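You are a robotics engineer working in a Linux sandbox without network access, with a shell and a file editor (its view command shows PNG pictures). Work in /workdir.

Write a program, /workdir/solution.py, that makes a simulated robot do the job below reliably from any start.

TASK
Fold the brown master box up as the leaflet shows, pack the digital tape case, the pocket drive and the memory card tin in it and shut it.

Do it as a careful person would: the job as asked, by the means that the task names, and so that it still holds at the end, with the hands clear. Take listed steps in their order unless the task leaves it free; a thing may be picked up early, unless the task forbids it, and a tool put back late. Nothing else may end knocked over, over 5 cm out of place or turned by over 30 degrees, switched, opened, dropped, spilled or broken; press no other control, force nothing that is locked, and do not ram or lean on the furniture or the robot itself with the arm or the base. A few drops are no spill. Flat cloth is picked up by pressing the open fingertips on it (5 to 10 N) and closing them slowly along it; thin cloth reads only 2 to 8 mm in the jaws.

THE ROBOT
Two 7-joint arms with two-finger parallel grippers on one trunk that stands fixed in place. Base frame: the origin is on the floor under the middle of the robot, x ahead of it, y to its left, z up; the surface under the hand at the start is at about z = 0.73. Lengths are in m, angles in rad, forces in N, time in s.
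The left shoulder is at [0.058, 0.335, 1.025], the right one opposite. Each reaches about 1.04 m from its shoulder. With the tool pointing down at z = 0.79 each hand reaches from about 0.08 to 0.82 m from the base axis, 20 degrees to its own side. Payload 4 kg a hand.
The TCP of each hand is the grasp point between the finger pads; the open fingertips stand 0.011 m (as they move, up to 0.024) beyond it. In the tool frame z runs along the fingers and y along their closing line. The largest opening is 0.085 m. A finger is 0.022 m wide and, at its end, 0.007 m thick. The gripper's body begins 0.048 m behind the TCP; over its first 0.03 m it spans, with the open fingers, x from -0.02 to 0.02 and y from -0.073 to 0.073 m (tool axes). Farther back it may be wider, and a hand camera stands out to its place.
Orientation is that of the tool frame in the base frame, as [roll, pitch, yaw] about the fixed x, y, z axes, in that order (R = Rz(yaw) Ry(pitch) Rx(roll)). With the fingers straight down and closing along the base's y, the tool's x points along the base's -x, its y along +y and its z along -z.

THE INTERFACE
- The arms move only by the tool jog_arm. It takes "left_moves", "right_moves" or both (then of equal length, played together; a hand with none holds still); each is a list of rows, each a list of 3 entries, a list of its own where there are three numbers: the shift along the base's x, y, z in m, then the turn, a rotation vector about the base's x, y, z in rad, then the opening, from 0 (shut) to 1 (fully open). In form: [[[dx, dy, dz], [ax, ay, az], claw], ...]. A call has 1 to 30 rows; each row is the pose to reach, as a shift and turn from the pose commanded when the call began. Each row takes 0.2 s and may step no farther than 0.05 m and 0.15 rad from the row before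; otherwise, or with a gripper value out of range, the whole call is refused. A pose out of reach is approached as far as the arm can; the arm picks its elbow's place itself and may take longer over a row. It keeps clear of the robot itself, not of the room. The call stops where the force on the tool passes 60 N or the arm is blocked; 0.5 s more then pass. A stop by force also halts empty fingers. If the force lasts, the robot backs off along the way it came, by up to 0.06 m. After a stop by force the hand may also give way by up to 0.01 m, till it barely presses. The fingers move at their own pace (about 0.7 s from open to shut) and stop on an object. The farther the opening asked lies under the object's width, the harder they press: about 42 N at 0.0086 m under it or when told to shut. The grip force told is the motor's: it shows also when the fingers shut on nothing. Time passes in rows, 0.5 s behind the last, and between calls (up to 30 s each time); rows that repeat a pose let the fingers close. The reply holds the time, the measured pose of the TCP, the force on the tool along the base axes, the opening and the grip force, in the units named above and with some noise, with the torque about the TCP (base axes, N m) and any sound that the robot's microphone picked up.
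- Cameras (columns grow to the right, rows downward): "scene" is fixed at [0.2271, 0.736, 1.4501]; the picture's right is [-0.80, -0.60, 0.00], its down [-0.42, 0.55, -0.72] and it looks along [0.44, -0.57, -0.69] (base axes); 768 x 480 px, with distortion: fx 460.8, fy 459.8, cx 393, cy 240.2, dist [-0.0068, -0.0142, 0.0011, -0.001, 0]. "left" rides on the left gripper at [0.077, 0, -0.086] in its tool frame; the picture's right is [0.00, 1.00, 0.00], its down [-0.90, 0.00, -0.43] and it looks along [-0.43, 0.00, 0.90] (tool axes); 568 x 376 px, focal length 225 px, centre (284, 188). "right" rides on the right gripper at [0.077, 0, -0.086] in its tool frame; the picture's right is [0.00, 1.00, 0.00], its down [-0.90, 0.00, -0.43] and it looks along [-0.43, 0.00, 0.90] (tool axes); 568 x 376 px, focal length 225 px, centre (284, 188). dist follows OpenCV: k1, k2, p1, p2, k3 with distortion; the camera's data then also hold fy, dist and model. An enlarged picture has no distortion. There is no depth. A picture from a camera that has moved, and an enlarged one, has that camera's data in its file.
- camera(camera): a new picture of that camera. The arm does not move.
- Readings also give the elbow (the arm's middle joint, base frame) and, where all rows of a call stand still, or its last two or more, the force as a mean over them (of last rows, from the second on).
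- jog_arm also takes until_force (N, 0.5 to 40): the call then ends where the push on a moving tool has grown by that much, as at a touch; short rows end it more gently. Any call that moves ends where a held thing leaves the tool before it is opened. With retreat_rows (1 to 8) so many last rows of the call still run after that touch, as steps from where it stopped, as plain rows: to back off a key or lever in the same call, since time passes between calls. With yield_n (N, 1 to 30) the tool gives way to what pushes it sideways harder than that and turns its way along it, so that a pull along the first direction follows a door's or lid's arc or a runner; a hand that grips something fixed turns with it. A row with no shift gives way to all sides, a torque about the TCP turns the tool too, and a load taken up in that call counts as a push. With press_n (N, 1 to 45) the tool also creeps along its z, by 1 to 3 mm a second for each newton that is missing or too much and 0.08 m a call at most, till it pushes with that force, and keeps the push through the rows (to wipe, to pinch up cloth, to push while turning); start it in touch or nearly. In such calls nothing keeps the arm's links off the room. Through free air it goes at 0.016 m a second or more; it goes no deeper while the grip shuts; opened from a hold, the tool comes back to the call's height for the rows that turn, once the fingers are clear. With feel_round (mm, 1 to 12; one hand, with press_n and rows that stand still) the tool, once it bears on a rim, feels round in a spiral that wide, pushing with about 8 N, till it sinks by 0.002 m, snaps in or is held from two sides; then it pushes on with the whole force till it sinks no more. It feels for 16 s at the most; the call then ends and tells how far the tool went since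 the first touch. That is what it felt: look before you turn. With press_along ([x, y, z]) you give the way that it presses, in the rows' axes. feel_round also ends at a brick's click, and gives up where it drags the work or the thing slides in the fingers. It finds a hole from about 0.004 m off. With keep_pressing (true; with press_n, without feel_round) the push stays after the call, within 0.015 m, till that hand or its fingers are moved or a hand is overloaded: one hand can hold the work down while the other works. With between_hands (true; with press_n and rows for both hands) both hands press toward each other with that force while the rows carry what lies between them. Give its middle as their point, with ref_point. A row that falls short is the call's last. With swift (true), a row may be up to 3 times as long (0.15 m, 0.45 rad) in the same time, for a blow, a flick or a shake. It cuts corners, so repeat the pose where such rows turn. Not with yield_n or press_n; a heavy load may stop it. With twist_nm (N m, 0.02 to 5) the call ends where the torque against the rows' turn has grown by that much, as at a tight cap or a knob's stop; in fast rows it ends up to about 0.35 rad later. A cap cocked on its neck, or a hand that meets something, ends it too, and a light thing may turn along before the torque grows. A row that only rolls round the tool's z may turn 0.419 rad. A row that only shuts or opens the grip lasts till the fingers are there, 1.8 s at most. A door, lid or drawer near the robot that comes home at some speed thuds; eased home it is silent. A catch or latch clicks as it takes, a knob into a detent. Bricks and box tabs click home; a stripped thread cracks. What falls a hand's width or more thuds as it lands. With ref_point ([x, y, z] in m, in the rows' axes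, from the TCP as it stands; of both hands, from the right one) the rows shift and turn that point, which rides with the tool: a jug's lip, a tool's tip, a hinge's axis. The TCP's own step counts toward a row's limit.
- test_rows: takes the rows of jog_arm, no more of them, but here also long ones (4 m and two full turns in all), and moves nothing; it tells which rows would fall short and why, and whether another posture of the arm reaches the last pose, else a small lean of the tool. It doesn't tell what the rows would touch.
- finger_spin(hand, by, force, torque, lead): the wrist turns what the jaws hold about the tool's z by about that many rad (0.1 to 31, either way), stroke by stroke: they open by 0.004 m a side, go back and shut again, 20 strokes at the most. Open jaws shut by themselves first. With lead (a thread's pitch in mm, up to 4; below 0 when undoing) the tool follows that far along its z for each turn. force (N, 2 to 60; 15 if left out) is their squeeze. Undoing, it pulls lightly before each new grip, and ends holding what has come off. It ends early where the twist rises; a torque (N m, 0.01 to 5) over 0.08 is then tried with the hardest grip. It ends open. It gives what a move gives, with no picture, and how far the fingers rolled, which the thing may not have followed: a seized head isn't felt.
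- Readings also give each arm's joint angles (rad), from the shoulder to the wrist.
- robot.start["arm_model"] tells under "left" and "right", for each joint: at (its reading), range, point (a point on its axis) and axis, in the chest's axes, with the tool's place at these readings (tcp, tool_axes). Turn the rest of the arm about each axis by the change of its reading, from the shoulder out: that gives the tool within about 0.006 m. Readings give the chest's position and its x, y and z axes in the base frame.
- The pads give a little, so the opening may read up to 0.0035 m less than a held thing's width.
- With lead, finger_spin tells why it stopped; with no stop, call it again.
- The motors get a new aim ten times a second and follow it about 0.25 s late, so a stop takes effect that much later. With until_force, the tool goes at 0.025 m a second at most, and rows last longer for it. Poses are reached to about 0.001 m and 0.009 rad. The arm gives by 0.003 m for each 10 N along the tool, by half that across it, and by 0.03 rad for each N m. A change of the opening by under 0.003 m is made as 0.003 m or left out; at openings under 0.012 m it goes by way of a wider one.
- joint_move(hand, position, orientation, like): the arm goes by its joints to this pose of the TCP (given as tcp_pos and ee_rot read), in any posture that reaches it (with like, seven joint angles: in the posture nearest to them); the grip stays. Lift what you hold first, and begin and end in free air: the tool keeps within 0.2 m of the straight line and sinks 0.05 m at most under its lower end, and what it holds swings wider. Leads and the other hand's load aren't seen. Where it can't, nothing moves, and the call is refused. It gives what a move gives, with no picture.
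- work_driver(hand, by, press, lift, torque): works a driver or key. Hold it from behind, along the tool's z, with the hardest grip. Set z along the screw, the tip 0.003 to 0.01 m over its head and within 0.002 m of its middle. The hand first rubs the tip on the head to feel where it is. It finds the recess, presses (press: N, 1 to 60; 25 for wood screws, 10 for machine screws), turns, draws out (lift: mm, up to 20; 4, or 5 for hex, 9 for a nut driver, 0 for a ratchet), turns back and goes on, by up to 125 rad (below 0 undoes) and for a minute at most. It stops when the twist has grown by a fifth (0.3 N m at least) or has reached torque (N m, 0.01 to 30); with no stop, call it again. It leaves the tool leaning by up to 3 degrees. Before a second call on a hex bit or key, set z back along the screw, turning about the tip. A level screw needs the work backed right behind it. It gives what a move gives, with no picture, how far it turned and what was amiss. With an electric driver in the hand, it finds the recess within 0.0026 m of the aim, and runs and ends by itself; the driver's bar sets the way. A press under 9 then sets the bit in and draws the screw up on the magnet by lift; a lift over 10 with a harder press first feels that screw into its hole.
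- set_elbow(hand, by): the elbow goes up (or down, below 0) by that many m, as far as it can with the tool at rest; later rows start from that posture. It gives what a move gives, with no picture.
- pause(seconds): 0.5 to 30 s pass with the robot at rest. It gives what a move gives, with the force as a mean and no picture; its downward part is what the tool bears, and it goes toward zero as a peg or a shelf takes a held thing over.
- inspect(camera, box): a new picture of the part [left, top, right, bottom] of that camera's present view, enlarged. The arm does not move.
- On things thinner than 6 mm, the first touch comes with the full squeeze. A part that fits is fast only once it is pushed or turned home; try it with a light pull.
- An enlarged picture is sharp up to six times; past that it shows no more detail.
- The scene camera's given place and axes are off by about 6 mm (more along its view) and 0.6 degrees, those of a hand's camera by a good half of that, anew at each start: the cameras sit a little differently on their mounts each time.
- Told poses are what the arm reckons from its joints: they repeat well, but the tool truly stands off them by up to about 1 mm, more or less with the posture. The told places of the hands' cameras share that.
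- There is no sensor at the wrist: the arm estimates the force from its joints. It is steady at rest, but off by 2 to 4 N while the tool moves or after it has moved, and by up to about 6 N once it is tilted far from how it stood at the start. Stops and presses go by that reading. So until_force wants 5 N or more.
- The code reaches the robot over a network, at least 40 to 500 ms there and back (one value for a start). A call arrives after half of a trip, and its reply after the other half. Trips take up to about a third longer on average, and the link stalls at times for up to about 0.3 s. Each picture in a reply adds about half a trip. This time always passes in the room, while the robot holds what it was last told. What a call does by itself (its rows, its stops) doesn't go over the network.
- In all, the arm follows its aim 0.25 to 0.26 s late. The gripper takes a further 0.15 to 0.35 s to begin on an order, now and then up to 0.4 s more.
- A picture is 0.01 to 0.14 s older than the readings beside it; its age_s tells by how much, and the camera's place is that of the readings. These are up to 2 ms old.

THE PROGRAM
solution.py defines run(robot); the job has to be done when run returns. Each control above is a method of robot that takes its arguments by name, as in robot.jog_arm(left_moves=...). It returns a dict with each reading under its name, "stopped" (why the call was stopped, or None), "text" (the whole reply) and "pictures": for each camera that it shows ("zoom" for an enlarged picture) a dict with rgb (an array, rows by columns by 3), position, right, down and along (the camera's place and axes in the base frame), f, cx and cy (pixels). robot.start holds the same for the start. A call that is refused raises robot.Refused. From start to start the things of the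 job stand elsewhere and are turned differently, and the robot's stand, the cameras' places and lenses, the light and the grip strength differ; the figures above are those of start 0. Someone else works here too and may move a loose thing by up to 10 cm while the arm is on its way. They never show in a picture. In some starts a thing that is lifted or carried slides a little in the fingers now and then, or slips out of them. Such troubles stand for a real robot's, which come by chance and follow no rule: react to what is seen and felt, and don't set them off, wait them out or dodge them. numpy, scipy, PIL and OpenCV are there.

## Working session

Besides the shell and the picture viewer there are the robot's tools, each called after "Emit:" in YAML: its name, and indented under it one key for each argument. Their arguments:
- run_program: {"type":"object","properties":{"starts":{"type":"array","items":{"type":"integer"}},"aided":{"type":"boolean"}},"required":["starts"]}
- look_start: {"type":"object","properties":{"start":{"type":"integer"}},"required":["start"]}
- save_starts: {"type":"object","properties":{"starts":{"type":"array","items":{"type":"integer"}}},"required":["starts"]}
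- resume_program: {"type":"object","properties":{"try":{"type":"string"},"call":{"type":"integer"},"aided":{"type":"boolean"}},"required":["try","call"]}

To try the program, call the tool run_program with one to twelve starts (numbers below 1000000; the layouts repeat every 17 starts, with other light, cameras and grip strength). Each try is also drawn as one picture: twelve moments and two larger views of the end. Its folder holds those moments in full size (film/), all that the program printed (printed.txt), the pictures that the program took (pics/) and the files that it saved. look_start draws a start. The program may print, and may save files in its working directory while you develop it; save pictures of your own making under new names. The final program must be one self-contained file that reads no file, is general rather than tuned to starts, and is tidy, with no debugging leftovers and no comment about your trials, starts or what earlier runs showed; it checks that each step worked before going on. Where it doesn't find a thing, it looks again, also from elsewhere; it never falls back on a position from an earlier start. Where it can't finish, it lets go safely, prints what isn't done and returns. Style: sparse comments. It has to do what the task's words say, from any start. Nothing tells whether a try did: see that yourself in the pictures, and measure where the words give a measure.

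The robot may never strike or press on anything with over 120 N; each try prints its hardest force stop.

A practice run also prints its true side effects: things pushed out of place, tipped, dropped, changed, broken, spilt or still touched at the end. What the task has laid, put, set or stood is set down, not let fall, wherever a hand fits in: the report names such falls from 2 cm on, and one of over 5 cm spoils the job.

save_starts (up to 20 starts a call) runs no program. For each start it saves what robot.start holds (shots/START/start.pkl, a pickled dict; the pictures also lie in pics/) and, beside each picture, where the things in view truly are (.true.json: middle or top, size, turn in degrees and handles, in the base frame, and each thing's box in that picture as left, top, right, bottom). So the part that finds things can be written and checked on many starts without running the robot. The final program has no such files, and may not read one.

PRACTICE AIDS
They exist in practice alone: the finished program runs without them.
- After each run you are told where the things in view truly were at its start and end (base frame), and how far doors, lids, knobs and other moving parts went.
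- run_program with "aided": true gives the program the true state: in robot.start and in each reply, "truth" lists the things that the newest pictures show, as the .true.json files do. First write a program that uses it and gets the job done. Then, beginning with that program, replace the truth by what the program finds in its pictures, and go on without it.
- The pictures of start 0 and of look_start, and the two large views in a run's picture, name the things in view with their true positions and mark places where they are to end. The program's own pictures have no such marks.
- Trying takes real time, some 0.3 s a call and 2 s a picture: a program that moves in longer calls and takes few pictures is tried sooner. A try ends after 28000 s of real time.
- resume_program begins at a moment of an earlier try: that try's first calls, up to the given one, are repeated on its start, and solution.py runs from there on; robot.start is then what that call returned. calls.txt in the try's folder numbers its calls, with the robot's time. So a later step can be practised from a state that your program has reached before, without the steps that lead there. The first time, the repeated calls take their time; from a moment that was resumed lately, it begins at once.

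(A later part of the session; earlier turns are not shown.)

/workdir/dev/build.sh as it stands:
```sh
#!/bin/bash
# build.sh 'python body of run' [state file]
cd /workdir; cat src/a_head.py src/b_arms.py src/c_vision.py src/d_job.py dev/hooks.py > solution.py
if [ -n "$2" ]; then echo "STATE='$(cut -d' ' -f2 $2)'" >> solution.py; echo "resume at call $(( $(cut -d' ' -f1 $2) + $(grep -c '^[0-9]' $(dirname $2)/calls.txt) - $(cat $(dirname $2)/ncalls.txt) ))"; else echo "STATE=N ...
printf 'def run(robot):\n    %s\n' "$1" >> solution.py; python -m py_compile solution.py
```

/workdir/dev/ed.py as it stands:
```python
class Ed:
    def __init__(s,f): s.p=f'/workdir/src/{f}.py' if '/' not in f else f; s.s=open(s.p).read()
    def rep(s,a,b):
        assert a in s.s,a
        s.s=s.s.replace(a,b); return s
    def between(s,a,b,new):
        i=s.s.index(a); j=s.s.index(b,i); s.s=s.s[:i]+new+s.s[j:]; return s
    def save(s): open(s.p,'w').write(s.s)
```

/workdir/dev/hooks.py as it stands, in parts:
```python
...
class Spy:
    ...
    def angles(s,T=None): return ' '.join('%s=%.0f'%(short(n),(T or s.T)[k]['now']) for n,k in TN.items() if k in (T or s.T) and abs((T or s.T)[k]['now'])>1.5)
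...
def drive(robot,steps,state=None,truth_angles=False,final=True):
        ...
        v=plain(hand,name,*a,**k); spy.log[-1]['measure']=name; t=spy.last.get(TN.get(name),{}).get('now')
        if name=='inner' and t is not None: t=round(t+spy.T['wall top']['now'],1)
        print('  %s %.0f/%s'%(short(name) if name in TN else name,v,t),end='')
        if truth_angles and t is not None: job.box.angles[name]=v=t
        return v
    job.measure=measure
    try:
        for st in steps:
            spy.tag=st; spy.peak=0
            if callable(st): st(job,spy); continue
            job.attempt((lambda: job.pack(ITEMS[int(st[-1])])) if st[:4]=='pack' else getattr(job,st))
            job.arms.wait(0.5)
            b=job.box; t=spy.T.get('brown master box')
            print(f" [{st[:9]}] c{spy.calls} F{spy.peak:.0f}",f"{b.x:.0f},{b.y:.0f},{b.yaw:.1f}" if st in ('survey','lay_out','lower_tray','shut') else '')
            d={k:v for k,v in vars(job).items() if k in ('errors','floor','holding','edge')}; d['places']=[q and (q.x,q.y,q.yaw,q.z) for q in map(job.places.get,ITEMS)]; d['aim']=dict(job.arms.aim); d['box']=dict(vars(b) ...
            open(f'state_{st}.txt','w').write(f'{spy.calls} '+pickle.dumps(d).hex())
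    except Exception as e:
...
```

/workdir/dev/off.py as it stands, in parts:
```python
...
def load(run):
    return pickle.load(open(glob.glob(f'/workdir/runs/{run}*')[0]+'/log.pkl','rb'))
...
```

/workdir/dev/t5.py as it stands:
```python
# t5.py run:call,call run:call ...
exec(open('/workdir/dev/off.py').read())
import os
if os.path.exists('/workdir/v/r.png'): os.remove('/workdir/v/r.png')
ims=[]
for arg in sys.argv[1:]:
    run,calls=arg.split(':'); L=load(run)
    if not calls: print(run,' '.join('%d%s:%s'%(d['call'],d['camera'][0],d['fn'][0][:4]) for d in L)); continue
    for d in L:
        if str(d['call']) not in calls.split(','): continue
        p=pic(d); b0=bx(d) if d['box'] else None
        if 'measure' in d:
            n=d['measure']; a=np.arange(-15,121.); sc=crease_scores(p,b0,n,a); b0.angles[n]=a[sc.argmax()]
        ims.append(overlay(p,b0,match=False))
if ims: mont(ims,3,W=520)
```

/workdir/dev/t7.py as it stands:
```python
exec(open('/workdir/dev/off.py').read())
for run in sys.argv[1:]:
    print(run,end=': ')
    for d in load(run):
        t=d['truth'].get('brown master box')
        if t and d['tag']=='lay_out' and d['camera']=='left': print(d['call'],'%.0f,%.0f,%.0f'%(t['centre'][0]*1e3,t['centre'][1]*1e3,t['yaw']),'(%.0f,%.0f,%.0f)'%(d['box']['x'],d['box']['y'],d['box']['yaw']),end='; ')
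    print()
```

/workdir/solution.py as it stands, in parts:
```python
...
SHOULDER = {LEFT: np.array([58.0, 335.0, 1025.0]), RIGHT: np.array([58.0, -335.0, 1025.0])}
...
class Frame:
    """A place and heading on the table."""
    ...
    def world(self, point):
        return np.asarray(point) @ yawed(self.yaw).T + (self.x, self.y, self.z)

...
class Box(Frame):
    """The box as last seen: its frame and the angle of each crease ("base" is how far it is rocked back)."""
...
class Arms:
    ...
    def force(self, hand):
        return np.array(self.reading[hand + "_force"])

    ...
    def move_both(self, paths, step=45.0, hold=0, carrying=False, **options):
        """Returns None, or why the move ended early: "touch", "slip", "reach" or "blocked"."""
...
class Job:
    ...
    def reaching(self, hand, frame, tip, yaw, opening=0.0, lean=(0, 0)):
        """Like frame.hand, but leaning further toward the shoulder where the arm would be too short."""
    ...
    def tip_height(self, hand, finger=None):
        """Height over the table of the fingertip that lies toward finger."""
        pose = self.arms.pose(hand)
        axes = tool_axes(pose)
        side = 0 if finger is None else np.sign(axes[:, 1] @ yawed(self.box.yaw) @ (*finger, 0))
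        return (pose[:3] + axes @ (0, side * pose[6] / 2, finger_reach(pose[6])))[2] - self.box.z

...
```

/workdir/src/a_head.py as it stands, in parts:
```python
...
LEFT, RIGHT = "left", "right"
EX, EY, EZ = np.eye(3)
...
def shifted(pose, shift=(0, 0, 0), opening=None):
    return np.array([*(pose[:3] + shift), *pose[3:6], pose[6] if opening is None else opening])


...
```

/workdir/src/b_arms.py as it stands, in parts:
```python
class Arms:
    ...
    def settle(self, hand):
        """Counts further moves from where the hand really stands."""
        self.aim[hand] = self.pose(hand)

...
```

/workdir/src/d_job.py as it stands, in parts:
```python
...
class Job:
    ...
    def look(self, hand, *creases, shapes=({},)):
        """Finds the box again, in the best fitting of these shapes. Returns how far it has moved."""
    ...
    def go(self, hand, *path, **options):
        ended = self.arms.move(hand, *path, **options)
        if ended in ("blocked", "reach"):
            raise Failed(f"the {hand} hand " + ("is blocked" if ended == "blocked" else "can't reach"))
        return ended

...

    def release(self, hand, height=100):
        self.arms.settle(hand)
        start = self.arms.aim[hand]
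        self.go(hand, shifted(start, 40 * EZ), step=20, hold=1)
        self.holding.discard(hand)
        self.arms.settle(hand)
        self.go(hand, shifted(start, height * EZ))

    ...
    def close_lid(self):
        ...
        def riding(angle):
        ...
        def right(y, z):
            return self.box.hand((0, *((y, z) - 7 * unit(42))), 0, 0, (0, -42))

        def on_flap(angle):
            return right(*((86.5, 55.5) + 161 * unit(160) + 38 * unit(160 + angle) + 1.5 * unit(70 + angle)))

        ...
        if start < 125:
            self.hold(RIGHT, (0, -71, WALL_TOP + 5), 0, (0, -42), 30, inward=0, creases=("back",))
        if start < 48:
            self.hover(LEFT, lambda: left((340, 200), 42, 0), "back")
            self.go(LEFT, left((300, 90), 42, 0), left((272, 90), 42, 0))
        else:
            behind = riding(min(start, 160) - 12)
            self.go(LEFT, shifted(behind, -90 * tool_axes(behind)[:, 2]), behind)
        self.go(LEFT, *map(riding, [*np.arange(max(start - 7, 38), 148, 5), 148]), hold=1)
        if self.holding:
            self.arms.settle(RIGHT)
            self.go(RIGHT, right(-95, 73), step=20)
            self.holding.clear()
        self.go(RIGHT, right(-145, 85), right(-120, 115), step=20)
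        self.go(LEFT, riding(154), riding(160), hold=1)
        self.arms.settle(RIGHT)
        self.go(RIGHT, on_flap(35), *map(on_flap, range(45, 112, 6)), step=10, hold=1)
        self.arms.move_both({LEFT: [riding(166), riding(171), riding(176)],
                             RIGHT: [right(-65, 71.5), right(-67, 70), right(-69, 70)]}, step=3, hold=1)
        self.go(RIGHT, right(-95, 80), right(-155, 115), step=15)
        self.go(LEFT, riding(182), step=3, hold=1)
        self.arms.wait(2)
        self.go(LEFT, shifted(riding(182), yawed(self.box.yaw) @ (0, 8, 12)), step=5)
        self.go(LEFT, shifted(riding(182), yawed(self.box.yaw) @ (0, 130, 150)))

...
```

```bash
cd /workdir; python - <<'E'
exec(open('dev/ed.py').read())
e=Ed('d_job')
e.between('''        self.go(LEFT, *map(riding, [*np.arange(max(start - 7, 38), 148, 5), 148]), hold=1)''','''        self.go(RIGHT, on_flap(35)''','''        self.go(LEFT, *map(riding, [*np.arange(max(start - 7, 38), 135, 5), max(135, min(start, 160))]), hold=1)
        if self.holding:
            self.release(RIGHT, 15, 30)
        self.go(RIGHT, right(-145, 85), step=20)
        self.go(LEFT, *map(riding, np.linspace(max(135, min(start, 160)), 160, 6)), hold=1)
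        self.go(RIGHT, right(-135, 115), hold=1)
        self.box.angles.update(back=87, lid=73)
        if self.look(RIGHT, "back", "lid", "flap") > 3:
            self.go(LEFT, riding(160), step=5, hold=1)
        print(self.box.x, self.box.y, self.box.yaw, [self.box.angles[n] for n in ("back", "lid", "flap")])
''')
e.rep('''    def release(self, hand, height=100):
        self.arms.settle(hand)
        start = self.arms.aim[hand]
        self.go(hand, shifted(start, 40 * EZ), step=20, hold=1)''','''    def release(self, hand, height=100, unload=40):
        self.arms.settle(hand)
        start = self.arms.aim[hand]
        self.go(hand, shifted(start, unload * EZ), step=20, hold=1)''')
e.save()
h=Ed('dev/hooks.py'); h.rep("spy.tag=st; spy.peak=0","spy.tag=st if isinstance(st,str) else 'f'; spy.peak=0"); h.save()
E
dev/build.sh 'job,spy=drive(robot,[trace,lambda j,s:j.close_lid(),lambda j,s:j.see_lid()],STATE)' runs/047_start2/state_pack2.txt
```

```text
resume at call 403
```

Emit:
resume_program:
  try: "047_start2"
  call: 403
  aided: true

```text
start 2: the program ran to its end; ended at 791 s after 51 calls; force stops 0; side effects: none; picture: runs/049_start2/film.png
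truly, at the start (base frame, m): brown master box middle [0.515, 0.08, 0.731], turned -26.0 degrees; digital tape case middle [0.421, -0.223, 0.747], turned 90.0 degrees; brown master box inside top [0.516, 0.082, 0.733], turned -26.0 degrees; pocket drive middle [0.509, -0.223, 0.747], turned 90.0 degrees; memory card tin middle [0.597, -0.224, 0.747], turned 90.0 degrees; brown master box back wall middle [0.564, 0.182, 0.731], turned to -0.0 degrees (shut 90.0, open 0.0); brown master box left side middle [0.404, 0.134, 0.731], turned to 0.0 degrees (shut 90.0, open 0.0); brown master box right side middle [0.626, 0.027, 0.731], turned to 0.0 degrees (shut 90.0, open 0.0); brown master box left back ear middle [0.453, 0.235, 0.731], turned to 0.0 degrees (shut 90.0, open 0.0); brown master box right back ear middle [0.675, 0.128, 0.731], turned to 0.0 degrees (shut 90.0, open 0.0); brown master box front wall middle [0.466, -0.022, 0.731], turned to -0.0 degrees (shut 90.0, open 0.0); brown master box lid middle [0.612, 0.28, 0.731], turned to 0.0 degrees (shut 90.0, open 0.0); brown master box wall top middle [0.453, -0.048, 0.731], turned to -0.0 degrees (shut 90.0, open 0.0); brown master box left front ear middle [0.355, 0.033, 0.731], turned to -0.0 degrees (shut 90.0, open 0.0); brown master box right front ear middle [0.577, -0.075, 0.731], turned to -0.0 degrees (shut 90.0, open 0.0); brown master box left lid wing middle [0.512, 0.332, 0.731], turned to 0.0 degrees (shut 90.0, open 0.0)
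truly, at the end (base frame, m): brown master box wall top middle [0.499, 0.003, 0.785], turned to 76.2 degrees (shut 90.0, open 0.0); brown master box front wall middle [0.499, 0.0, 0.758], turned to 89.6 degrees (shut 90.0, open 0.0); brown master box inner wall middle [0.499, 0.007, 0.76], turned to 102.8 degrees (shut 90.0, open 0.0); brown master box lid flap middle [0.499, 0.012, 0.762], turned to 87.2 degrees (shut 90.0, open 0.0); masters board middle [0.509, -0.223, 0.734], turned 90.0 degrees; brown master box back wall middle [0.498, 0.174, 0.758], turned to 87.6 degrees (shut 90.0, open 0.0); brown master box lid middle [0.498, 0.094, 0.784], turned to 92.5 degrees (shut 90.0, open 0.0); brown master box right lid wing middle [0.59, 0.091, 0.764], turned to 91.2 degrees (shut 90.0, open 0.0); brown master box right side middle [0.595, 0.087, 0.758], turned to 89.3 degrees (shut 90.0, open 0.0); brown master box left lid wing middle [0.407, 0.09, 0.764], turned to 91.6 degrees (shut 90.0, open 0.0); brown master box left side middle [0.402, 0.087, 0.758], turned to 89.3 degrees (shut 90.0, open 0.0); yellow choir t-shirt middle [0.68, -0.404, 0.763], its own corners (two of the hem, then the upper outer ends) [[0.614, -0.407, 0.731], [0.67, -0.409, 0.731], [0.708, -0.503, 0.731], [0.622, -0.326, 0.736]], the middle of its top edge [0.762, -0.41, 0.732], 20% lying open; master box leaflet middle [0.882, 0.068, 0.863], turned -90.0 degrees
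truly, parts that move: brown master box back wall turns from 90 (shut) to 0 (open) degrees: -0 at the start, -0 to 90.5 on the way, 87.6 at the end; brown master box left side turns from 90 (shut) to 0 (open) degrees: 0 at the start, 0 to 89.3 on the way, 89.3 at the end; brown master box right side turns from 90 (shut) to 0 (open) degrees: 0 at the start, 0 to 89.3 on the way, 89.3 at the end; brown master box left back ear turns from 90 (shut) to 0 (open) degrees: 0 at the start, 0 to 90 on the way, 90 at the end; brown master box right back ear turns from 90 (shut) to 0 (open) degrees: 0 at the start, 0 to 90 on the way, 89.7 at the end; brown master box front wall turns from 90 (shut) to 0 (open) degrees: -0 at the start, -0 to 90.5 on the way, 89.6 at the end; brown master box lid turns from 90 (shut) to 0 (open) degrees: 0 at the start, -1.1 to 92.5 on the way, 92.5 at the end; brown master box wall top turns from 90 (shut) to 0 (open) degrees: -0 at the start, -0 to 76.2 on the way, 76.2 at the end
2 r [  -1 -200  192] F[ 3  2 -1] box 499 90 0 BW=33 L=-1 LF=52 
4 r [ -0 -86 180] F[2 1 1] box 499 90 0 BW=33 L=-1 LF=52 
7 r [ -1 -87  86] F[ 1 -1 -1] box 499 90 0 BW=33 L=-1 LF=52 
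9 r [ -1 -86  78] F[-5 -4 32] box 499 90 0 BW=33 L=-1 LF=52 
11 l [  1 356 217] F[ 1  2 -0] box 499 90 0 BW=33 L=-1 LF=52 
14 l [ -1 290 109] F[ 1  1 -0] box 499 90 0 BW=33 L=-1 LF=52 
16 l [ -1  67 111] F[-1  3  2] box 499 91 0 BW=90 L=42 LF=52 
18 r [ -2 -88  92] F[ 2  1 -2] box 499 90 0 BW=90 L=42 LF=52 
20 r [ -2 -87  93] F[ 2  0 -2] box 499 90 0 BW=90 L=42 LF=52 
22 r [   0 -166   98] F[0 1 0] box 499 90 0 BW=90 L=42 LF=52 
24 l [-0 57 72] F[-0  4  2] box 499 89 0 BW=90 L=67 LF=52 
26 r [   0 -156  128] F[ 2 -0 -2] box 499 89 0 BW=90 L=67 LF=52 
499.32417376311946 88.53301876249428 0.1206376856289057 [np.float64(92.98087077831734), np.float64(65.04100920517901), np.float64(51.068305461644265)]
31 r [ -0 -88  85] F[ 2 -4 -0] box 499 90 0 BW=87 L=71 LF=101 
33 l [ 1 56 55] F[-2  7  9] r [ -0 -92  82] F[-0 -3 -4] box 499 90 0 BW=88 L=83 LF=94 
35 r [  -1 -177  128] F[ 1  2 -2] box 499 87 0 BW=87 L=87 LF=91 
37 l [-0 54 43] F[0 0 3] box 498 87 0 BW=88 L=92 LF=88 
40 l [-1 64 54] F[ 1  1 -1] box 499 87 0 BW=88 L=92 LF=87 
42 l [ -0 185 193] F[ 1  1 -1] box 499 87 0 BW=88 L=92 LF=87 
44 r [  -0 -204  150] F[1 2 0] box 499 87 0 BW=88 L=92 LF=87 
  lid 89+91END FW=90 WT=76 IW=103 BW=88 L=92 LF=87 LS=89 LLW=92 LBE=90 RS=89 RLW=91 RFE=90 RBE=90
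```

View /workdir/runs/049_start2/film.png

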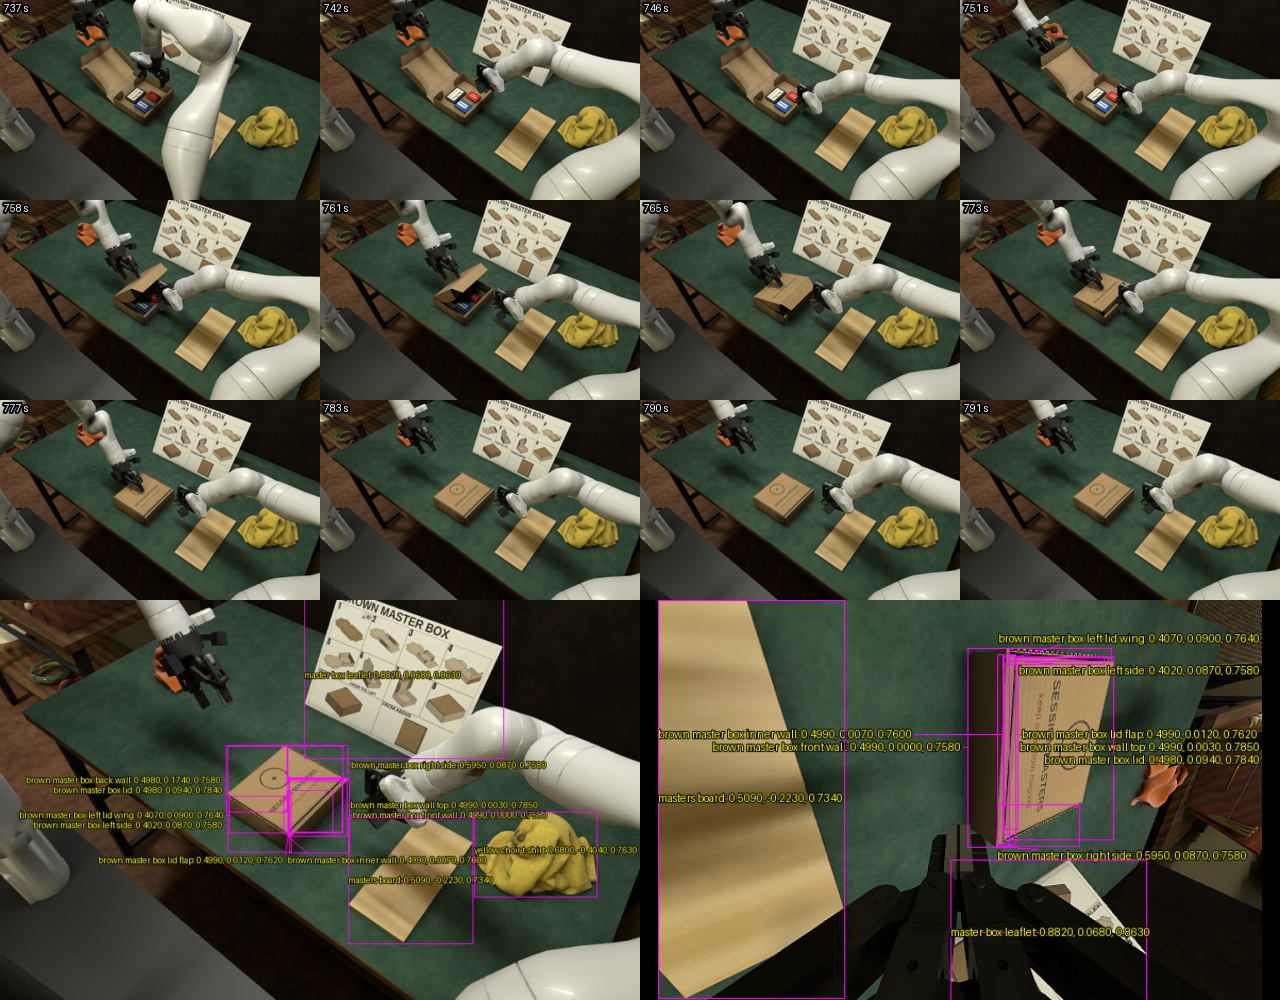

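```bash
cd /workdir; cat runs/047_start15/printed.txt | cut -c1-900 | head -5; python - <<'E'
import pickle,numpy as np
np.set_printoptions(precision=2,suppress=True,linewidth=200)
for k in (0,1,2,5,9,15):
    st=pickle.load(open(f'shots/{k}/start.pkl','rb'))
    print(k,np.array(st['left_tcp_pos']),np.array(st['left_joint angles']),np.array(st['right_joint angles']), st['chest position'])
m=st['arm_model']
for h in m:
    print(h); 
    for k,v in m[h].items(): print(k,v)
E
```

```text
 ! 4  {'left hand out of reach, approached as far as the arm can': 'row 9 (row 9: joint 6, 7 at its end (1 is at the shoulder); short by 0.013 m and 0.157 r ! 7  {'left hand out of reach, approached as far as the arm can': 'row 1 (row 1: joint 6, 7 at its end (1 is at the shoulder); short by 0.005 m and 0.122 r ! 10  {'left hand out of reach, approached as far as the arm can': 'row 1 (row 1: joint 6, 7 at its end (1 is at the shoulder); short by 0.002 m and 0.14 ra ! 13  {'left hand out of reach, approached as far as the arm can': 'row 1 (row 1: joint 6, 7 at its end (1 is at the shoulder); short by 0.004 m and 0.122 r  share 0.91 n 2601 wrong 0 [survey] c16 F3 567,311,29.9
 ! 17  {'left hand out of reach, approached as far as the arm can': 'row 1 (row 1: joint 6, 7 at its end (1 is at the shoulder); short by 0.004 m and 0.14 raTrouble: the blank can't be slid into place
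 ! 21  {'left hand out of reach, approached as far as the arm can': 'row 1 (row 1: joint 6, 7 at its end (1 is at the shoulder); short by 0.001 m and 0.122 r ! 23  {'left hand out of reach, approached as far as the arm can': 'row 1 (row 1: joint 6, 7 at its end (1 is at the shoulder); short by 0.004 m and 0.14 raTrouble: the blank can't be slid into place
 ! 27  {'left hand out of reach, approached as far as the arm can': 'row 1 (row 1: joint 6, 7 at its end (1 is at the shoulder); short by 0.001 m and 0.122 r ! 29  {'left hand out of reach, approached as far as the arm can': 'row 1 (row 1: joint 6, 7 at its end (1 is at the shoulder); short by 0.004 m and 0.14 raTrouble: the blank can't be slid into place
 ! 33  {'left hand out of reach, approached as far as the arm can': 'row 1 (row 1: joint 6, 7 at its end (1 is at the shoulder); short by 0.002 m and 0.122 r ! 35  {'left hand out of reach, approached as far as the arm can': 'row 1 (row 1: joint 6, 7 at its end (1 is at the shoulder); short by 0.004 m and 0.122 rTrouble: the blank can't be slid into place
0 [0.52 0.25 1.02] [-0.48  0.69 -1.21  1.42  0.64  1.47  2.43] [-0.19  0.55 -0.82  1.44  0.41  1.32  2.48] [-0.0001, 0.0001, 1.0248]
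1 [0.5 0.2 1. ] [-0.24  0.55 -0.85  1.48  0.41  1.31  2.5 ] [-0.38  0.48 -0.91  1.51  0.39  1.33  2.57] [-0.0001, 0.0, 1.0248]
2 [0.53 0.12 0.97] [ 0.1   0.61 -0.54  1.36  0.31  1.26  2.48] [-0.75  0.64 -1.48  1.57  0.64  1.52  2.4 ] [0.0, -0.0001, 1.0248]
5 [0.57 0.39 0.99] [ 0.35  0.6   0.8   1.38 -0.43  1.34 -2.68] [ 0.05  0.36 -0.64  1.4   0.22  1.45  2.45] [0.0001, 0.0001, 1.0247]
9 [0.48 0.26 1.06] [-0.5   0.45 -1.02  1.48  0.38  1.43  2.61] [-0.14  0.57 -0.78  1.44  0.41  1.29  2.46] [-0.0, -0.0002, 1.0246]
15 [0.54 0.33 1.02] [ 0.61  0.56  1.03  1.44 -0.48  1.41 -2.71] [ 0.35  0.48 -0.38  1.48  0.18  1.21  2.39] [-0.0001, 0.0001, 1.0248]
left
at [0.60772, 0.56165, 1.03463, 1.43553, -0.48171, 1.41354, -2.70962]
range [[-3.05433, 3.05433], [-2.19911, 2.19911], [-3.05433, 3.05433], [0.03491, 2.53073], [-3.05433, 3.05433], [-2.04204, 2.04204], [-3.05433, 3.05433]]
point [[0.06, 0.33, -0.1284], [0.0631, 0.3344, 0.0], [0.1587, 0.2757, 0.1781], [0.2526, 0.2064, 0.3532], [0.4416, 0.2872, 0.3179], [0.5367, 0.3309, 0.3014], [0.5369, 0.3308, 0.1339]]
axis [[0.0, 0.0, -1.0], [0.571, 0.8209, 0.0], [0.4373, -0.3041, 0.8463], [-0.3056, 0.8349, 0.4579], [0.8971, 0.4136, -0.1555], [-0.4187, 0.9081, 0.0002], [0.0009, 0.0006, -1.0]]
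slides [False, False, False, False, False, False, False]
tcp [0.537, 0.3309, -0.0081]
tool_axes [[-1.0, 0.0, -0.0009], [0.0, 1.0, 0.0006], [0.0009, 0.0006, -1.0]]
right
at [0.34627, 0.4845, -0.37786, 1.48301, 0.18483, 1.20916, 2.39215]
range [[-3.05433, 3.05433], [-2.19911, 2.19911], [-3.05433, 3.05433], [0.03491, 2.53073], [-3.05433, 3.05433], [-2.04204, 2.04204], [-3.05433, 3.05433]]
point [[0.06, -0.33, -0.1284], [0.0618, -0.3351, 0.0], [0.1562, -0.3078, 0.1862], [0.2444, -0.2697, 0.3734], [0.383, -0.1319, 0.3008], [0.4554, -0.0642, 0.2633], [0.4553, -0.0641, 0.0959]]
axis [[0.0, 0.0, 1.0], [-0.3395, 0.9406, 0.0], [-0.4382, -0.1581, -0.8849], [-0.6226, 0.7635, 0.1718], [-0.6843, -0.6376, 0.3537], [-0.6817, 0.7316, -0.0001], [-0.0002, 0.0, 1.0]]
slides [False, False, False, False, False, False, False]
tcp [0.4554, -0.0641, -0.0462]
tool_axes [[-1.0, -0.0006, -0.0002], [-0.0006, 1.0, 0.0], [0.0002, 0.0, -1.0]]
```

```bash
cd /workdir; python - <<'E'
import pickle,numpy as np
np.set_printoptions(precision=1,suppress=True,linewidth=200)
for k in range(0,20):
    st=pickle.load(open(f'shots/{k}/start.pkl','rb'))
    print(k,np.round(np.array(st['left_tcp_pos'])*100).astype(int),np.array(st['left_joint angles']),np.round(np.array(st['right_tcp_pos'])*100).astype(int),np.array(st['right_joint angles']))
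E
grep -n "joint_move" -r dev/*.py | head
```

```text
0 [ 52  25 102] [-0.5  0.7 -1.2  1.4  0.6  1.5  2.4] [ 51 -19 100] [-0.2  0.6 -0.8  1.4  0.4  1.3  2.5]
1 [ 50  20 100] [-0.2  0.5 -0.8  1.5  0.4  1.3  2.5] [ 49 -24 102] [-0.4  0.5 -0.9  1.5  0.4  1.3  2.6]
2 [53 12 97] [ 0.1  0.6 -0.5  1.4  0.3  1.3  2.5] [ 46 -29 104] [-0.7  0.6 -1.5  1.6  0.6  1.5  2.4]
3 [ 51  20 105] [-0.2  0.5 -0.8  1.3  0.4  1.5  2.6] [ 52 -16 101] [-0.1  0.6 -0.7  1.4  0.4  1.4  2.5]
4 [ 51  20 104] [-0.1  0.5 -0.7  1.4  0.3  1.4  2.6] [ 52 -28  98] [-0.5  0.6 -1.1  1.5  0.6  1.3  2.5]
5 [57 38 99] [ 0.3  0.6  0.8  1.4 -0.4  1.3 -2.7] [ 44 -12 107] [ 0.1  0.4 -0.6  1.4  0.2  1.4  2.5]
6 [ 48  26 103] [-0.3  0.4 -0.7  1.5  0.2  1.3  2.8] [ 52 -14  98] [ 0.   0.6 -0.6  1.4  0.3  1.3  2.5]
7 [ 51  17 102] [-0.1  0.5 -0.7  1.4  0.3  1.4  2.5] [ 51 -20 104] [-0.2  0.5 -0.9  1.4  0.4  1.4  2.5]
8 [50 20 97] [-0.2  0.6 -0.8  1.6  0.4  1.2  2.5] [ 42 -18 107] [-0.2  0.3 -0.8  1.5  0.2  1.4  2.5]
9 [ 48  26 106] [-0.5  0.4 -1.   1.5  0.4  1.4  2.6] [ 51 -17  99] [-0.1  0.6 -0.8  1.4  0.4  1.3  2.5]
10 [52 26 98] [-0.4  0.6 -1.   1.5  0.5  1.3  2.5] [ 50 -20 105] [-0.2  0.5 -0.9  1.4  0.4  1.5  2.5]
11 [ 45  10 104] [ 0.2  0.4 -0.4  1.5  0.2  1.3  2.5] [ 47 -27 102] [-0.7  0.7 -1.4  1.6  0.7  1.5  2.3]
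12 [ 47  28 103] [ 2.4 -0.8  1.4  1.6  0.8  1.6  2.2] [ 52 -14 102] [-0.   0.6 -0.7  1.3  0.4  1.4  2.5]
13 [ 50  22 100] [-0.2  0.5 -0.6  1.5  0.3  1.2  2.7] [ 54 -32  97] [-0.6  0.7 -1.1  1.5  0.6  1.3  2.6]
14 [ 51  32 106] [-0.6  0.5 -1.1  1.4  0.5  1.5  2.7] [ 53 -14  97] [ 0.1  0.6 -0.6  1.4  0.3  1.3  2.5]
15 [ 54  33 102] [ 0.6  0.6  1.   1.4 -0.5  1.4 -2.7] [46 -6 98] [ 0.3  0.5 -0.4  1.5  0.2  1.2  2.4]
16 [ 50  21 105] [-0.1  0.4 -0.5  1.4  0.2  1.4  2.7] [ 50 -22 102] [-0.4  0.6 -1.1  1.5  0.5  1.4  2.4]
17 [ 48  25 103] [-0.5  0.5 -1.   1.5  0.4  1.4  2.6] [ 52 -18  97] [-0.1  0.6 -0.8  1.5  0.4  1.2  2.5]
18 [ 51  20 100] [-0.1  0.5 -0.7  1.5  0.3  1.3  2.6] [ 52 -16 103] [-0.1  0.5 -0.8  1.3  0.4  1.4  2.5]
19 [ 45   9 104] [ 0.2  0.4 -0.5  1.4  0.2  1.4  2.4] [ 48 -26 107] [-0.6  0.6 -1.3  1.4  0.5  1.5  2.5]
```

```bash
cd /workdir; python dev/t7.py 047_start9 047_start2 045_start0 042_start1; python dev/t5.py 047_start9: ; cat runs/047_start9/printed.txt | cut -c1-500; ls runs/047_start9/film
```

```text
047_start9: 18 639,256,32 (640,257,32); 24 626,237,25 (555,219,2); 28 626,237,25 (627,238,25); 34 619,231,23 (553,217,2); 38 619,231,23 (620,232,23); 44 615,229,21 (553,217,2); 48 615,229,21 (616,230,21); 54 611,227,20 (552,217,2); 58 611,227,20 (612,228,20); 64 609,227,19 (552,216,2); 71 609,227,19 (610,227,19); 73 609,227,19 (610,227,20); 79 607,226,19 (552,216,2); 83 607,226,19 (608,226,19); 89 603,225,18 (551,216,2); 93 603,225,18 (604,225,18); 99 598,222,16 (551,216,2); 103 598,222,16 (599,223,16); 109 595,221,15 (550,216,2); 113 595,221,15 (596,222,15); 119 592,221,14 (550,216,2); 126 592,221,14 (593,221,14); 128 592,221,14 (593,221,14); 134 589,220,14 (550,216,1); 138 589,220,14 (590,221,14); 144 587,220,13 (550,216,1); 148 587,220,13 (588,220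,13); 154 585,219,12 (549,216,1); 158 585,219,12 (586,220,12); 164 583,219,12 (549,215,1); 168 583,219,12 (584,219,12); 174 582,218,12 (549,215,1); 181 582,218,12 (583,219,12); 183 582,218,12 (584,219,12); 189 582,218,11 (549,215,1); 193 582,218,11 (583,219,11); 199 579,218,10 (549,215,1); 203 579,218,10 (579,218,10); 209 578,218,10 (549,215,1); 213 578,218,10 (578,218,10); 219 578,218,10 (548,215,1); 223 578,218,10 (579,218,10); 229 576,217,10 (548,215,1); 237 576,217,10 (577,218,10); 
047_start2: 18 515,80,-26 (516,80,-26); 24 506,157,-9 (502,161,-2); 26 506,157,-9 (507,156,-8); 32 502,167,-4 (501,169,-1); 38 501,170,-3 (500,170,-0); 44 501,171,-2 (500,170,-0); 50 501,171,-2 (500,170,-0); 
045_start0: 13 611,201,4 (611,202,4); 19 544,207,1 (538,205,0); 25 534,206,0 (531,205,0); 
042_start1: 13 620,192,1 (619,192,1); 19 518,175,-1 (510,172,0); 25 504,172,0 (502,170,-0); 
047_start9 1l:surv 2r:surv 3s:surv 5l:surv 6r:surv 8l:surv 9r:surv 11l:surv 12r:surv 14l:surv 15r:surv 18l:look 24l:look 25s:look 26r:look 28l:look 34l:look 35s:look 36r:look 38l:look 44l:look 45s:look 46r:look 48l:look 54l:look 55s:look 56r:look 58l:look 64l:look 65s:look 66r:look 71l:look 73l:look 79l:look 80s:look 81r:look 83l:look 89l:look 90s:look 91r:look 93l:look 99l:look 100s:look 101r:look 103l:look 109l:look 110s:look 111r:look 113l:look 119l:look 120s:look 121r:look 126l:look 128l:look 134l:look 135s:look 136r:look 138l:look 144l:look 145s:look 146r:look 148l:look 154l:look 155s:look 156r:look 158l:look 164l:look 165s:look 166r:look 168l:look 174l:look 175s:look 176r:look 181l:look 183l:look 189l:look 190s:look 191r:look 193l:look 199l:look 200s:look 201r:look 203l:look 209l:look 210s:look 211r:look 213l:look 219l:look 220s:look 221r:look 223l:look 229l:look 230s:look 231r:look 236s:run 237l:run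 238r:run
  share 0.82 n 2482 wrong 0 [survey] c16 F3 640,257,31.5
Trouble: the blank can't be slid into place
Trouble: the blank can't be slid into place
Trouble: the blank can't be slid into place
Trouble: the blank can't be slid into place
FAILED in lay_out call 231 Failed("the blank can't be slid into place")
[('lay_out', 763)]
END 
00_0s.png
01_24s.png
02_54s.png
03_73s.png
04_89s.png
05_117s.png
06_154s.png
07_188s.png
08_215s.png
09_240s.png
10_305s.png
11_328s.png
```

```bash
cd /workdir; python - <<'E'
from PIL import Image
ims=[Image.open('runs/047_start9/film/'+f).convert('RGB') for f in ('01_24s.png','02_54s.png','06_154s.png','11_328s.png')]
W,H=ims[0].size; m=Image.new('RGB',(2*W,2*H))
for i,im in enumerate(ims): m.paste(im,((i%2)*W,(i//2)*H))
m.save('v/r.png'); print(m.size)
E
```

```text
(1280, 800)
```

View /workdir/v/r.png

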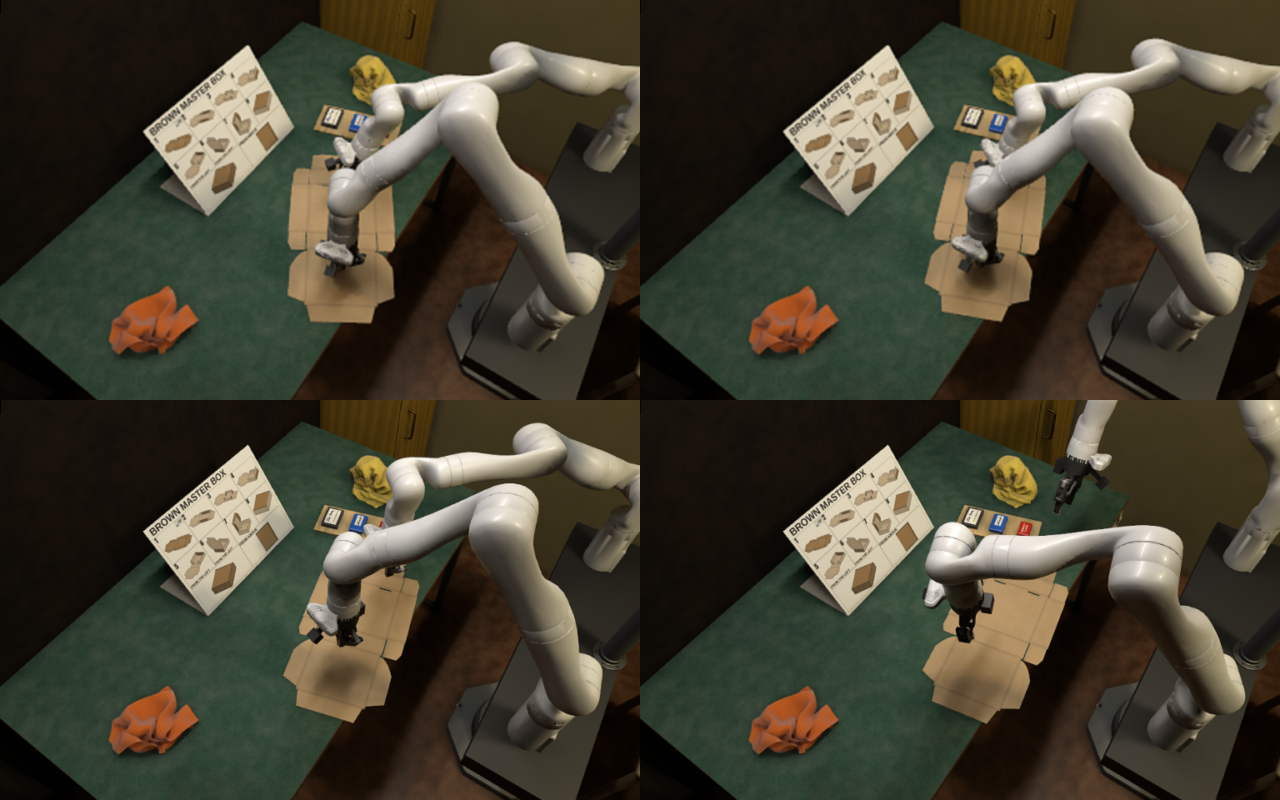

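```bash
cd /workdir; cat > dev/x1.py <<'E'
def dragtest(job,spy):
    a=job.arms
    def fingers(frame,h,sp):
        return {LEFT: job.reaching(LEFT, frame, (0, 200, h[0]), 250), RIGHT: job.reaching(RIGHT, frame, (*sp, h[1]), -125 - frame.yaw)}
    def both(sp,*st,**o):
        P=[fingers(f,h,sp) for f,h in st]; return a.move_both({k:[p[k] for p in P] for k in SHOULDER},**o)
    def say(tag): print(' ',tag,*['%s %.1f F%s'%(h[0],job.tip_height(h),np.round(a.force(h))) for h in SHOULDER],end='')
    for h,sp,step in (((-2,-2),(0,-60),10),((-2,-7),(0,-60),10),((-7,-7),(0,-60),3),((1,0),(0,-60),10)):
        both(sp,(job.box,(110,110)),hold=1); job.look(LEFT); b=job.box
        piv=b.world((0,200,0)); 
        def rot(d):
            f=Frame(0,0,b.yaw+d); p=f.world((0,200,0)); return Frame(piv[0]-p[0],piv[1]-p[1],b.yaw+d)
        print(h,step,'yaw %.1f lean'%b.yaw,np.round(fingers(b,h,sp)[RIGHT][3:5]),end='')
        both(sp,(b,(12,12)),hold=1); both(sp,(b,h),step=6,hold=3); say('down')
        both(sp,*[(rot(d),h) for d in (-2,-4,-6,-8)],step=step,hold=2); say('end')
        both(sp,(rot(-8),(20,20)),step=30); both(sp,(rot(-8),(110,110)),hold=1); job.box=Box(rot(-4).x,rot(-4).y,b.yaw-4); job.look(LEFT); print(' turned %.1f'%(job.box.yaw-b.yaw))
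E
sed -i 's#dev/hooks.py > solution.py#dev/hooks.py $X > solution.py#' dev/build.sh
X=dev/x1.py dev/build.sh 'job,spy=drive(robot,[dragtest],STATE,final=False)' runs/047_start9/state_survey.txt
```

```text
resume at call 16
```

Emit:
resume_program:
  try: "047_start9"
  call: 16
  aided: true

```text
start 9: the program ran to its end; ended at 63 s after 32 calls; force stops 0; side effects: none; picture: runs/050_start9/film.png
truly, at the start (base frame, m): brown master box middle [0.639, 0.256, 0.731], turned 32.0 degrees; digital tape case middle [0.85, -0.024, 0.747], turned -74.0 degrees; brown master box inside top [0.639, 0.257, 0.733], turned 32.0 degrees; pocket drive middle [0.765, -0.048, 0.747], turned -74.0 degrees; memory card tin middle [0.68, -0.072, 0.747], turned -74.0 degrees; brown master box left back ear middle [0.476, 0.287, 0.731], turned to 0.0 degrees (shut 90.0, open 0.0); brown master box left side middle [0.535, 0.191, 0.731], turned to 0.0 degrees (shut 90.0, open 0.0); brown master box back wall middle [0.58, 0.352, 0.731], turned to -0.0 degrees (shut 90.0, open 0.0); brown master box left lid wing middle [0.426, 0.388, 0.731], turned to 0.0 degrees (shut 90.0, open 0.0); brown master box lid middle [0.524, 0.444, 0.731], turned to -0.0 degrees (shut 90.0, open 0.0); masters board middle [0.765, -0.048, 0.734], turned -74.0 degrees; brown master box left front ear middle [0.594, 0.096, 0.731], turned to -0.0 degrees (shut 90.0, open 0.0); yellow choir t-shirt middle [0.83, -0.254, 0.763], its own corners (two of the hem, then the upper outer ends) [[0.764, -0.257, 0.731], [0.82, -0.259, 0.731], [0.858, -0.353, 0.731], [0.772, -0.176, 0.736]], the middle of its top edge [0.912, -0.26, 0.732], 20% lying open; brown master box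 front wall middle [0.699, 0.159, 0.731], turned to -0.0 degrees (shut 90.0, open 0.0); brown master box right back ear middle [0.685, 0.416, 0.731], turned to 0.0 degrees (shut 90.0, open 0.0); brown master box wall top middle [0.714, 0.134, 0.731], turned to -0.0 degrees (shut 90.0, open 0.0)
truly, at the end (base frame, m): brown master box middle [0.627, 0.248, 0.732], turned 28.0 degrees; digital tape case middle [0.85, -0.024, 0.747], turned -74.0 degrees; brown master box inside top [0.626, 0.25, 0.733], turned 28.0 degrees; pocket drive middle [0.765, -0.048, 0.747], turned -74.0 degrees; memory card tin middle [0.68, -0.072, 0.747], turned -74.0 degrees; brown master box lid middle [0.523, 0.444, 0.731], turned to 0.0 degrees (shut 90.0, open 0.0); brown master box front wall middle [0.68, 0.148, 0.732], turned to 0.0 degrees (shut 90.0, open 0.0); brown master box back wall middle [0.574, 0.348, 0.732], turned to -0.0 degrees (shut 90.0, open 0.0); brown master box wall top middle [0.694, 0.122, 0.732], turned to -0.0 degrees (shut 90.0, open 0.0); brown master box left front ear middle [0.571, 0.091, 0.732], turned to 0.0 degrees (shut 90.0, open 0.0); brown master box left side middle [0.518, 0.191, 0.732], turned to 0.0 degrees (shut 90.0, open 0.0); brown master box right lid wing middle [0.621, 0.5, 0.732], turned to 0.0 degrees (shut 90.0, open 0.0); brown master box left lid wing middle [0.422, 0.394, 0.732], turned to 0.0 degrees (shut 90.0, open 0.0); brown master box inner wall middle [0.708, 0.096, 0.732], turned to -0.0 degrees (shut 90.0, open 0.0); brown master box lid flap middle [0.475, 0.535, 0.732], turned to 0.0 degrees (shut 90.0, open 0.0); brown master box right back ear middle [0.683, 0.405, 0.732], turned to 0.0 degrees (shut 90.0, open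 0.0)
truly, parts that move: brown master box left back ear turns from 90 (shut) to 0 (open) degrees: 0 at the start, 0 to 0 on the way, 0 at the end; brown master box left side turns from 90 (shut) to 0 (open) degrees: 0 at the start, 0 to 0 on the way, 0 at the end; brown master box back wall turns from 90 (shut) to 0 (open) degrees: -0 at the start, -0 to -0 on the way, -0 at the end; brown master box left lid wing turns from 90 (shut) to 0 (open) degrees: 0 at the start, 0 to 0 on the way, 0 at the end; brown master box lid turns from 90 (shut) to 0 (open) degrees: -0 at the start, -0 to -0 on the way, 0 at the end; brown master box left front ear turns from 90 (shut) to 0 (open) degrees: -0 at the start, -0 to -0 on the way, 0 at the end; brown master box front wall turns from 90 (shut) to 0 (open) degrees: -0 at the start, -0 to -0 on the way, 0 at the end; brown master box right back ear turns from 90 (shut) to 0 (open) degrees: 0 at the start, 0 to 0 on the way, 0 at the end
(-2, -2) 10 yaw 31.7 lean [-14. -12.]  down l 2.5 F[-2. -1. 11.] r 5.6 F[-2. -0.  5.]  end l 2.6 F[-2.  0. 11.] r 4.7 F[2. 2. 5.] turned -0.4
(-2, -7) 10 yaw 31.4 lean [-14. -12.]  down l 2.9 F[-2. -0. 10.] r 5.4 F[-3. -3. 10.]  end l 2.7 F[-1. -0. 10.] r 4.7 F[4. 2. 9.] turned -1.9
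(-7, -7) 3 yaw 29.5 lean [-11. -10.]  down l 2.4 F[-4. -1. 19.] r 5.1 F[-4. -2. 10.]  end l 2.7 F[-3. -1. 19.] r 4.2 F[5. 3. 7.] turned -0.1
(1, 0) 10 yaw 29.5 lean [-11. -10.]  down l 2.8 F[1. 0. 5.] r 5.4 F[-1. -0.  5.]  end l 2.8 F[-0. -0.  4.] r 4.1 F[3. 1. 1.] turned -1.5
```

```bash
cd /workdir; cat > dev/x1.py <<'E'
def dragtest(job,spy):
    a=job.arms
    def fingers(frame,h,sp):
        P={LEFT: job.reaching(LEFT, frame, (*sp[0], h[0]), 250), RIGHT: job.reaching(RIGHT, frame, (*sp[1], h[1]), -125 - frame.yaw)}
        for k in P: P[k][2]+=11*np.radians(np.hypot(*P[k][3:5]))
        return P
    def both(sp,*st,**o):
        P=[fingers(f,h,sp) for f,h in st]; return a.move_both({k:[p[k] for p in P] for k in SHOULDER},**o)
    def say(tag): print(' ',tag,*['%s F%s'%(h[0],np.round(a.force(h))) for h in SHOULDER],end='')
    E=((40,322),(0,-172))
    for h,sp,py,D in (((-1,-5),E,75,-6),((1,-8),E,322,-6),((1,-3),E,322,-6),((1,-3),E,322,6),((-3,-1),E,-172,-6),((1,-4),((40,322),(-124,-113)),322,-6)):
        both(sp,(job.box,(110,110)),hold=1); job.look(LEFT); b=job.box
        piv=b.world((0,py,0)); 
        def rot(d):
            f=Frame(0,0,b.yaw+d); p=f.world((0,py,0)); return Frame(piv[0]-p[0],piv[1]-p[1],b.yaw+d)
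        print(h,py,D,'lean',np.round(fingers(b,h,sp)[RIGHT][3:5]),end='')
        both(sp,(b,(12,12)),hold=1); both(sp,(b,h),step=6,hold=3); say('down')
        both(sp,*[(rot(D*d/4),h) for d in (1,2,3,4)],step=10,hold=2); say('end')
        both(sp,(rot(D),(20,20)),step=30); both(sp,(rot(D),(110,110)),hold=1); job.box=Box(rot(D/2).x,rot(D/2).y,b.yaw+D/2); job.look(LEFT); print(' turned %.1f'%(job.box.yaw-b.yaw),np.round(job.box.world((0,py,0))-piv))
E
X=dev/x1.py dev/build.sh 'job,spy=drive(robot,[dragtest],STATE,final=False)' runs/047_start9/state_survey.txt
```

```text
resume at call 16
```

Emit:
resume_program:
  try: "047_start9"
  call: 16
  aided: true

```text
start 9: the program ran to its end; ended at 86 s after 48 calls; force stops 0; side effects: none; picture: runs/051_start9/film.png
truly, at the start (base frame, m): brown master box middle [0.639, 0.256, 0.731], turned 32.0 degrees; digital tape case middle [0.85, -0.024, 0.747], turned -74.0 degrees; brown master box inside top [0.639, 0.257, 0.733], turned 32.0 degrees; pocket drive middle [0.765, -0.048, 0.747], turned -74.0 degrees; memory card tin middle [0.68, -0.072, 0.747], turned -74.0 degrees; brown master box left back ear middle [0.476, 0.287, 0.731], turned to 0.0 degrees (shut 90.0, open 0.0); brown master box left side middle [0.535, 0.191, 0.731], turned to 0.0 degrees (shut 90.0, open 0.0); brown master box back wall middle [0.58, 0.352, 0.731], turned to -0.0 degrees (shut 90.0, open 0.0); brown master box left lid wing middle [0.426, 0.388, 0.731], turned to 0.0 degrees (shut 90.0, open 0.0); brown master box lid middle [0.524, 0.444, 0.731], turned to -0.0 degrees (shut 90.0, open 0.0); masters board middle [0.765, -0.048, 0.734], turned -74.0 degrees; brown master box left front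 ear middle [0.594, 0.096, 0.731], turned to -0.0 degrees (shut 90.0, open 0.0); yellow choir t-shirt middle [0.83, -0.254, 0.763], its own corners (two of the hem, then the upper outer ends) [[0.764, -0.257, 0.731], [0.82, -0.259, 0.731], [0.858, -0.353, 0.731], [0.772, -0.176, 0.736]], the middle of its top edge [0.912, -0.26, 0.732], 20% lying open; brown master box front wall middle [0.699, 0.159, 0.731], turned to -0.0 degrees (shut 90.0, open 0.0); brown master box right back ear middle [0.685, 0.416, 0.731], turned to 0.0 degrees (shut 90.0, open 0.0); brown master box wall top middle [0.714, 0.134, 0.731], turned to -0.0 degrees (shut 90.0, open 0.0)
truly, at the end (base frame, m): brown master box middle [0.608, 0.243, 0.732], turned 14.0 degrees; digital tape case middle [0.85, -0.024, 0.747], turned -74.0 degrees; brown master box inside top [0.608, 0.244, 0.733], turned 14.0 degrees; pocket drive middle [0.765, -0.048, 0.747], turned -74.0 degrees; memory card tin middle [0.68, -0.072, 0.747], turned -74.0 degrees; brown master box left front ear middle [0.515, 0.104, 0.732], turned to 0.0 degrees (shut 90.0, open 0.0); brown master box lid flap middle [0.531, 0.558, 0.732], turned to 0.0 degrees (shut 90.0, open 0.0); brown master box lid middle [0.555, 0.458, 0.731], turned to 0.0 degrees (shut 90.0, open 0.0); brown master box left side middle [0.488, 0.213, 0.732], turned to -0.0 degrees (shut 90.0, open 0.0); brown master box right lid wing middle [0.664, 0.488, 0.732], turned to 0.0 degrees (shut 90.0, open 0.0); brown master box front wall middle [0.635, 0.133, 0.732], turned to 0.0 degrees (shut 90.0, open 0.0); brown master box wall top middle [0.642, 0.104, 0.732], turned to -0.0 degrees (shut 90.0, open 0.0); brown master box inner wall middle [0.649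, 0.075, 0.732], turned to 0.0 degrees (shut 90.0, open 0.0); brown master box left lid wing middle [0.445, 0.434, 0.732], turned to 0.0 degrees (shut 90.0, open 0.0); brown master box back wall middle [0.581, 0.353, 0.732], turned to -0.0 degrees (shut 90.0, open 0.0); brown master box left back ear middle [0.462, 0.323, 0.732], turned to 0.0 degrees (shut 90.0, open 0.0)
truly, parts that move: brown master box left back ear turns from 90 (shut) to 0 (open) degrees: 0 at the start, 0 to 0 on the way, 0 at the end; brown master box left side turns from 90 (shut) to 0 (open) degrees: 0 at the start, 0 to 0 on the way, -0 at the end; brown master box back wall turns from 90 (shut) to 0 (open) degrees: -0 at the start, -0 to -0 on the way, -0 at the end; brown master box left lid wing turns from 90 (shut) to 0 (open) degrees: 0 at the start, 0 to 0 on the way, 0 at the end; brown master box lid turns from 90 (shut) to 0 (open) degrees: -0 at the start, -0 to -0 on the way, 0 at the end; brown master box left front ear turns from 90 (shut) to 0 (open) degrees: -0 at the start, -0 to -0 on the way, 0 at the end; brown master box front wall turns from 90 (shut) to 0 (open) degrees: -0 at the start, -0 to -0 on the way, 0 at the end; brown master box right back ear turns from 90 (shut) to 0 (open) degrees: 0 at the start, 0 to 0 on the way, 0 at the end
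(-1, -5) 75 -6 lean [-13.  -8.]  down l F[-1. -1.  9.] r F[-3.  0.  5.]  end l F[-5. -1.  9.] r F[2. 3. 5.] turned -5.0 [ 1. -1.  0.]
(1, -8) 322 -6 lean [-10.  -7.]  down l F[-0. -1.  4.] r F[-4. -1.  8.]  end l F[-0.  0.  3.] r F[5. 2. 8.] turned -4.3 [ 0. -1.  0.]
(1, -3) 322 -6 lean [-5. -3.]  down l F[-2. -0.  5.] r F[ 0. -1.  6.]  end l F[-0.  1.  4.] r F[2. 1. 4.] turned -3.7 [ 0. -1.  0.]
(1, -3) 322 6 lean [0. 0.]  down l F[-1. -0.  5.] r F[-0. -0.  6.]  end l F[ 1. -1.  4.] r F[-5. -0.  4.] turned 4.6 [0. 1. 0.]
(-3, -1) -172 -6 lean [-5. -3.]  down l F[-3. -1. 11.] r F[-2.  0.  2.]  end l F[-6. -2. 12.] r F[-1.  2.  2.] turned -5.1 [0. 0. 0.]
(1, -4) 322 -6 lean [0. 0.]  down l F[ 0. -0.  4.] r F[-2. -3.  8.]  end l F[-1.  2.  3.] r F[4. 1. 6.] turned -3.9 [-1. -0.  0.]
```

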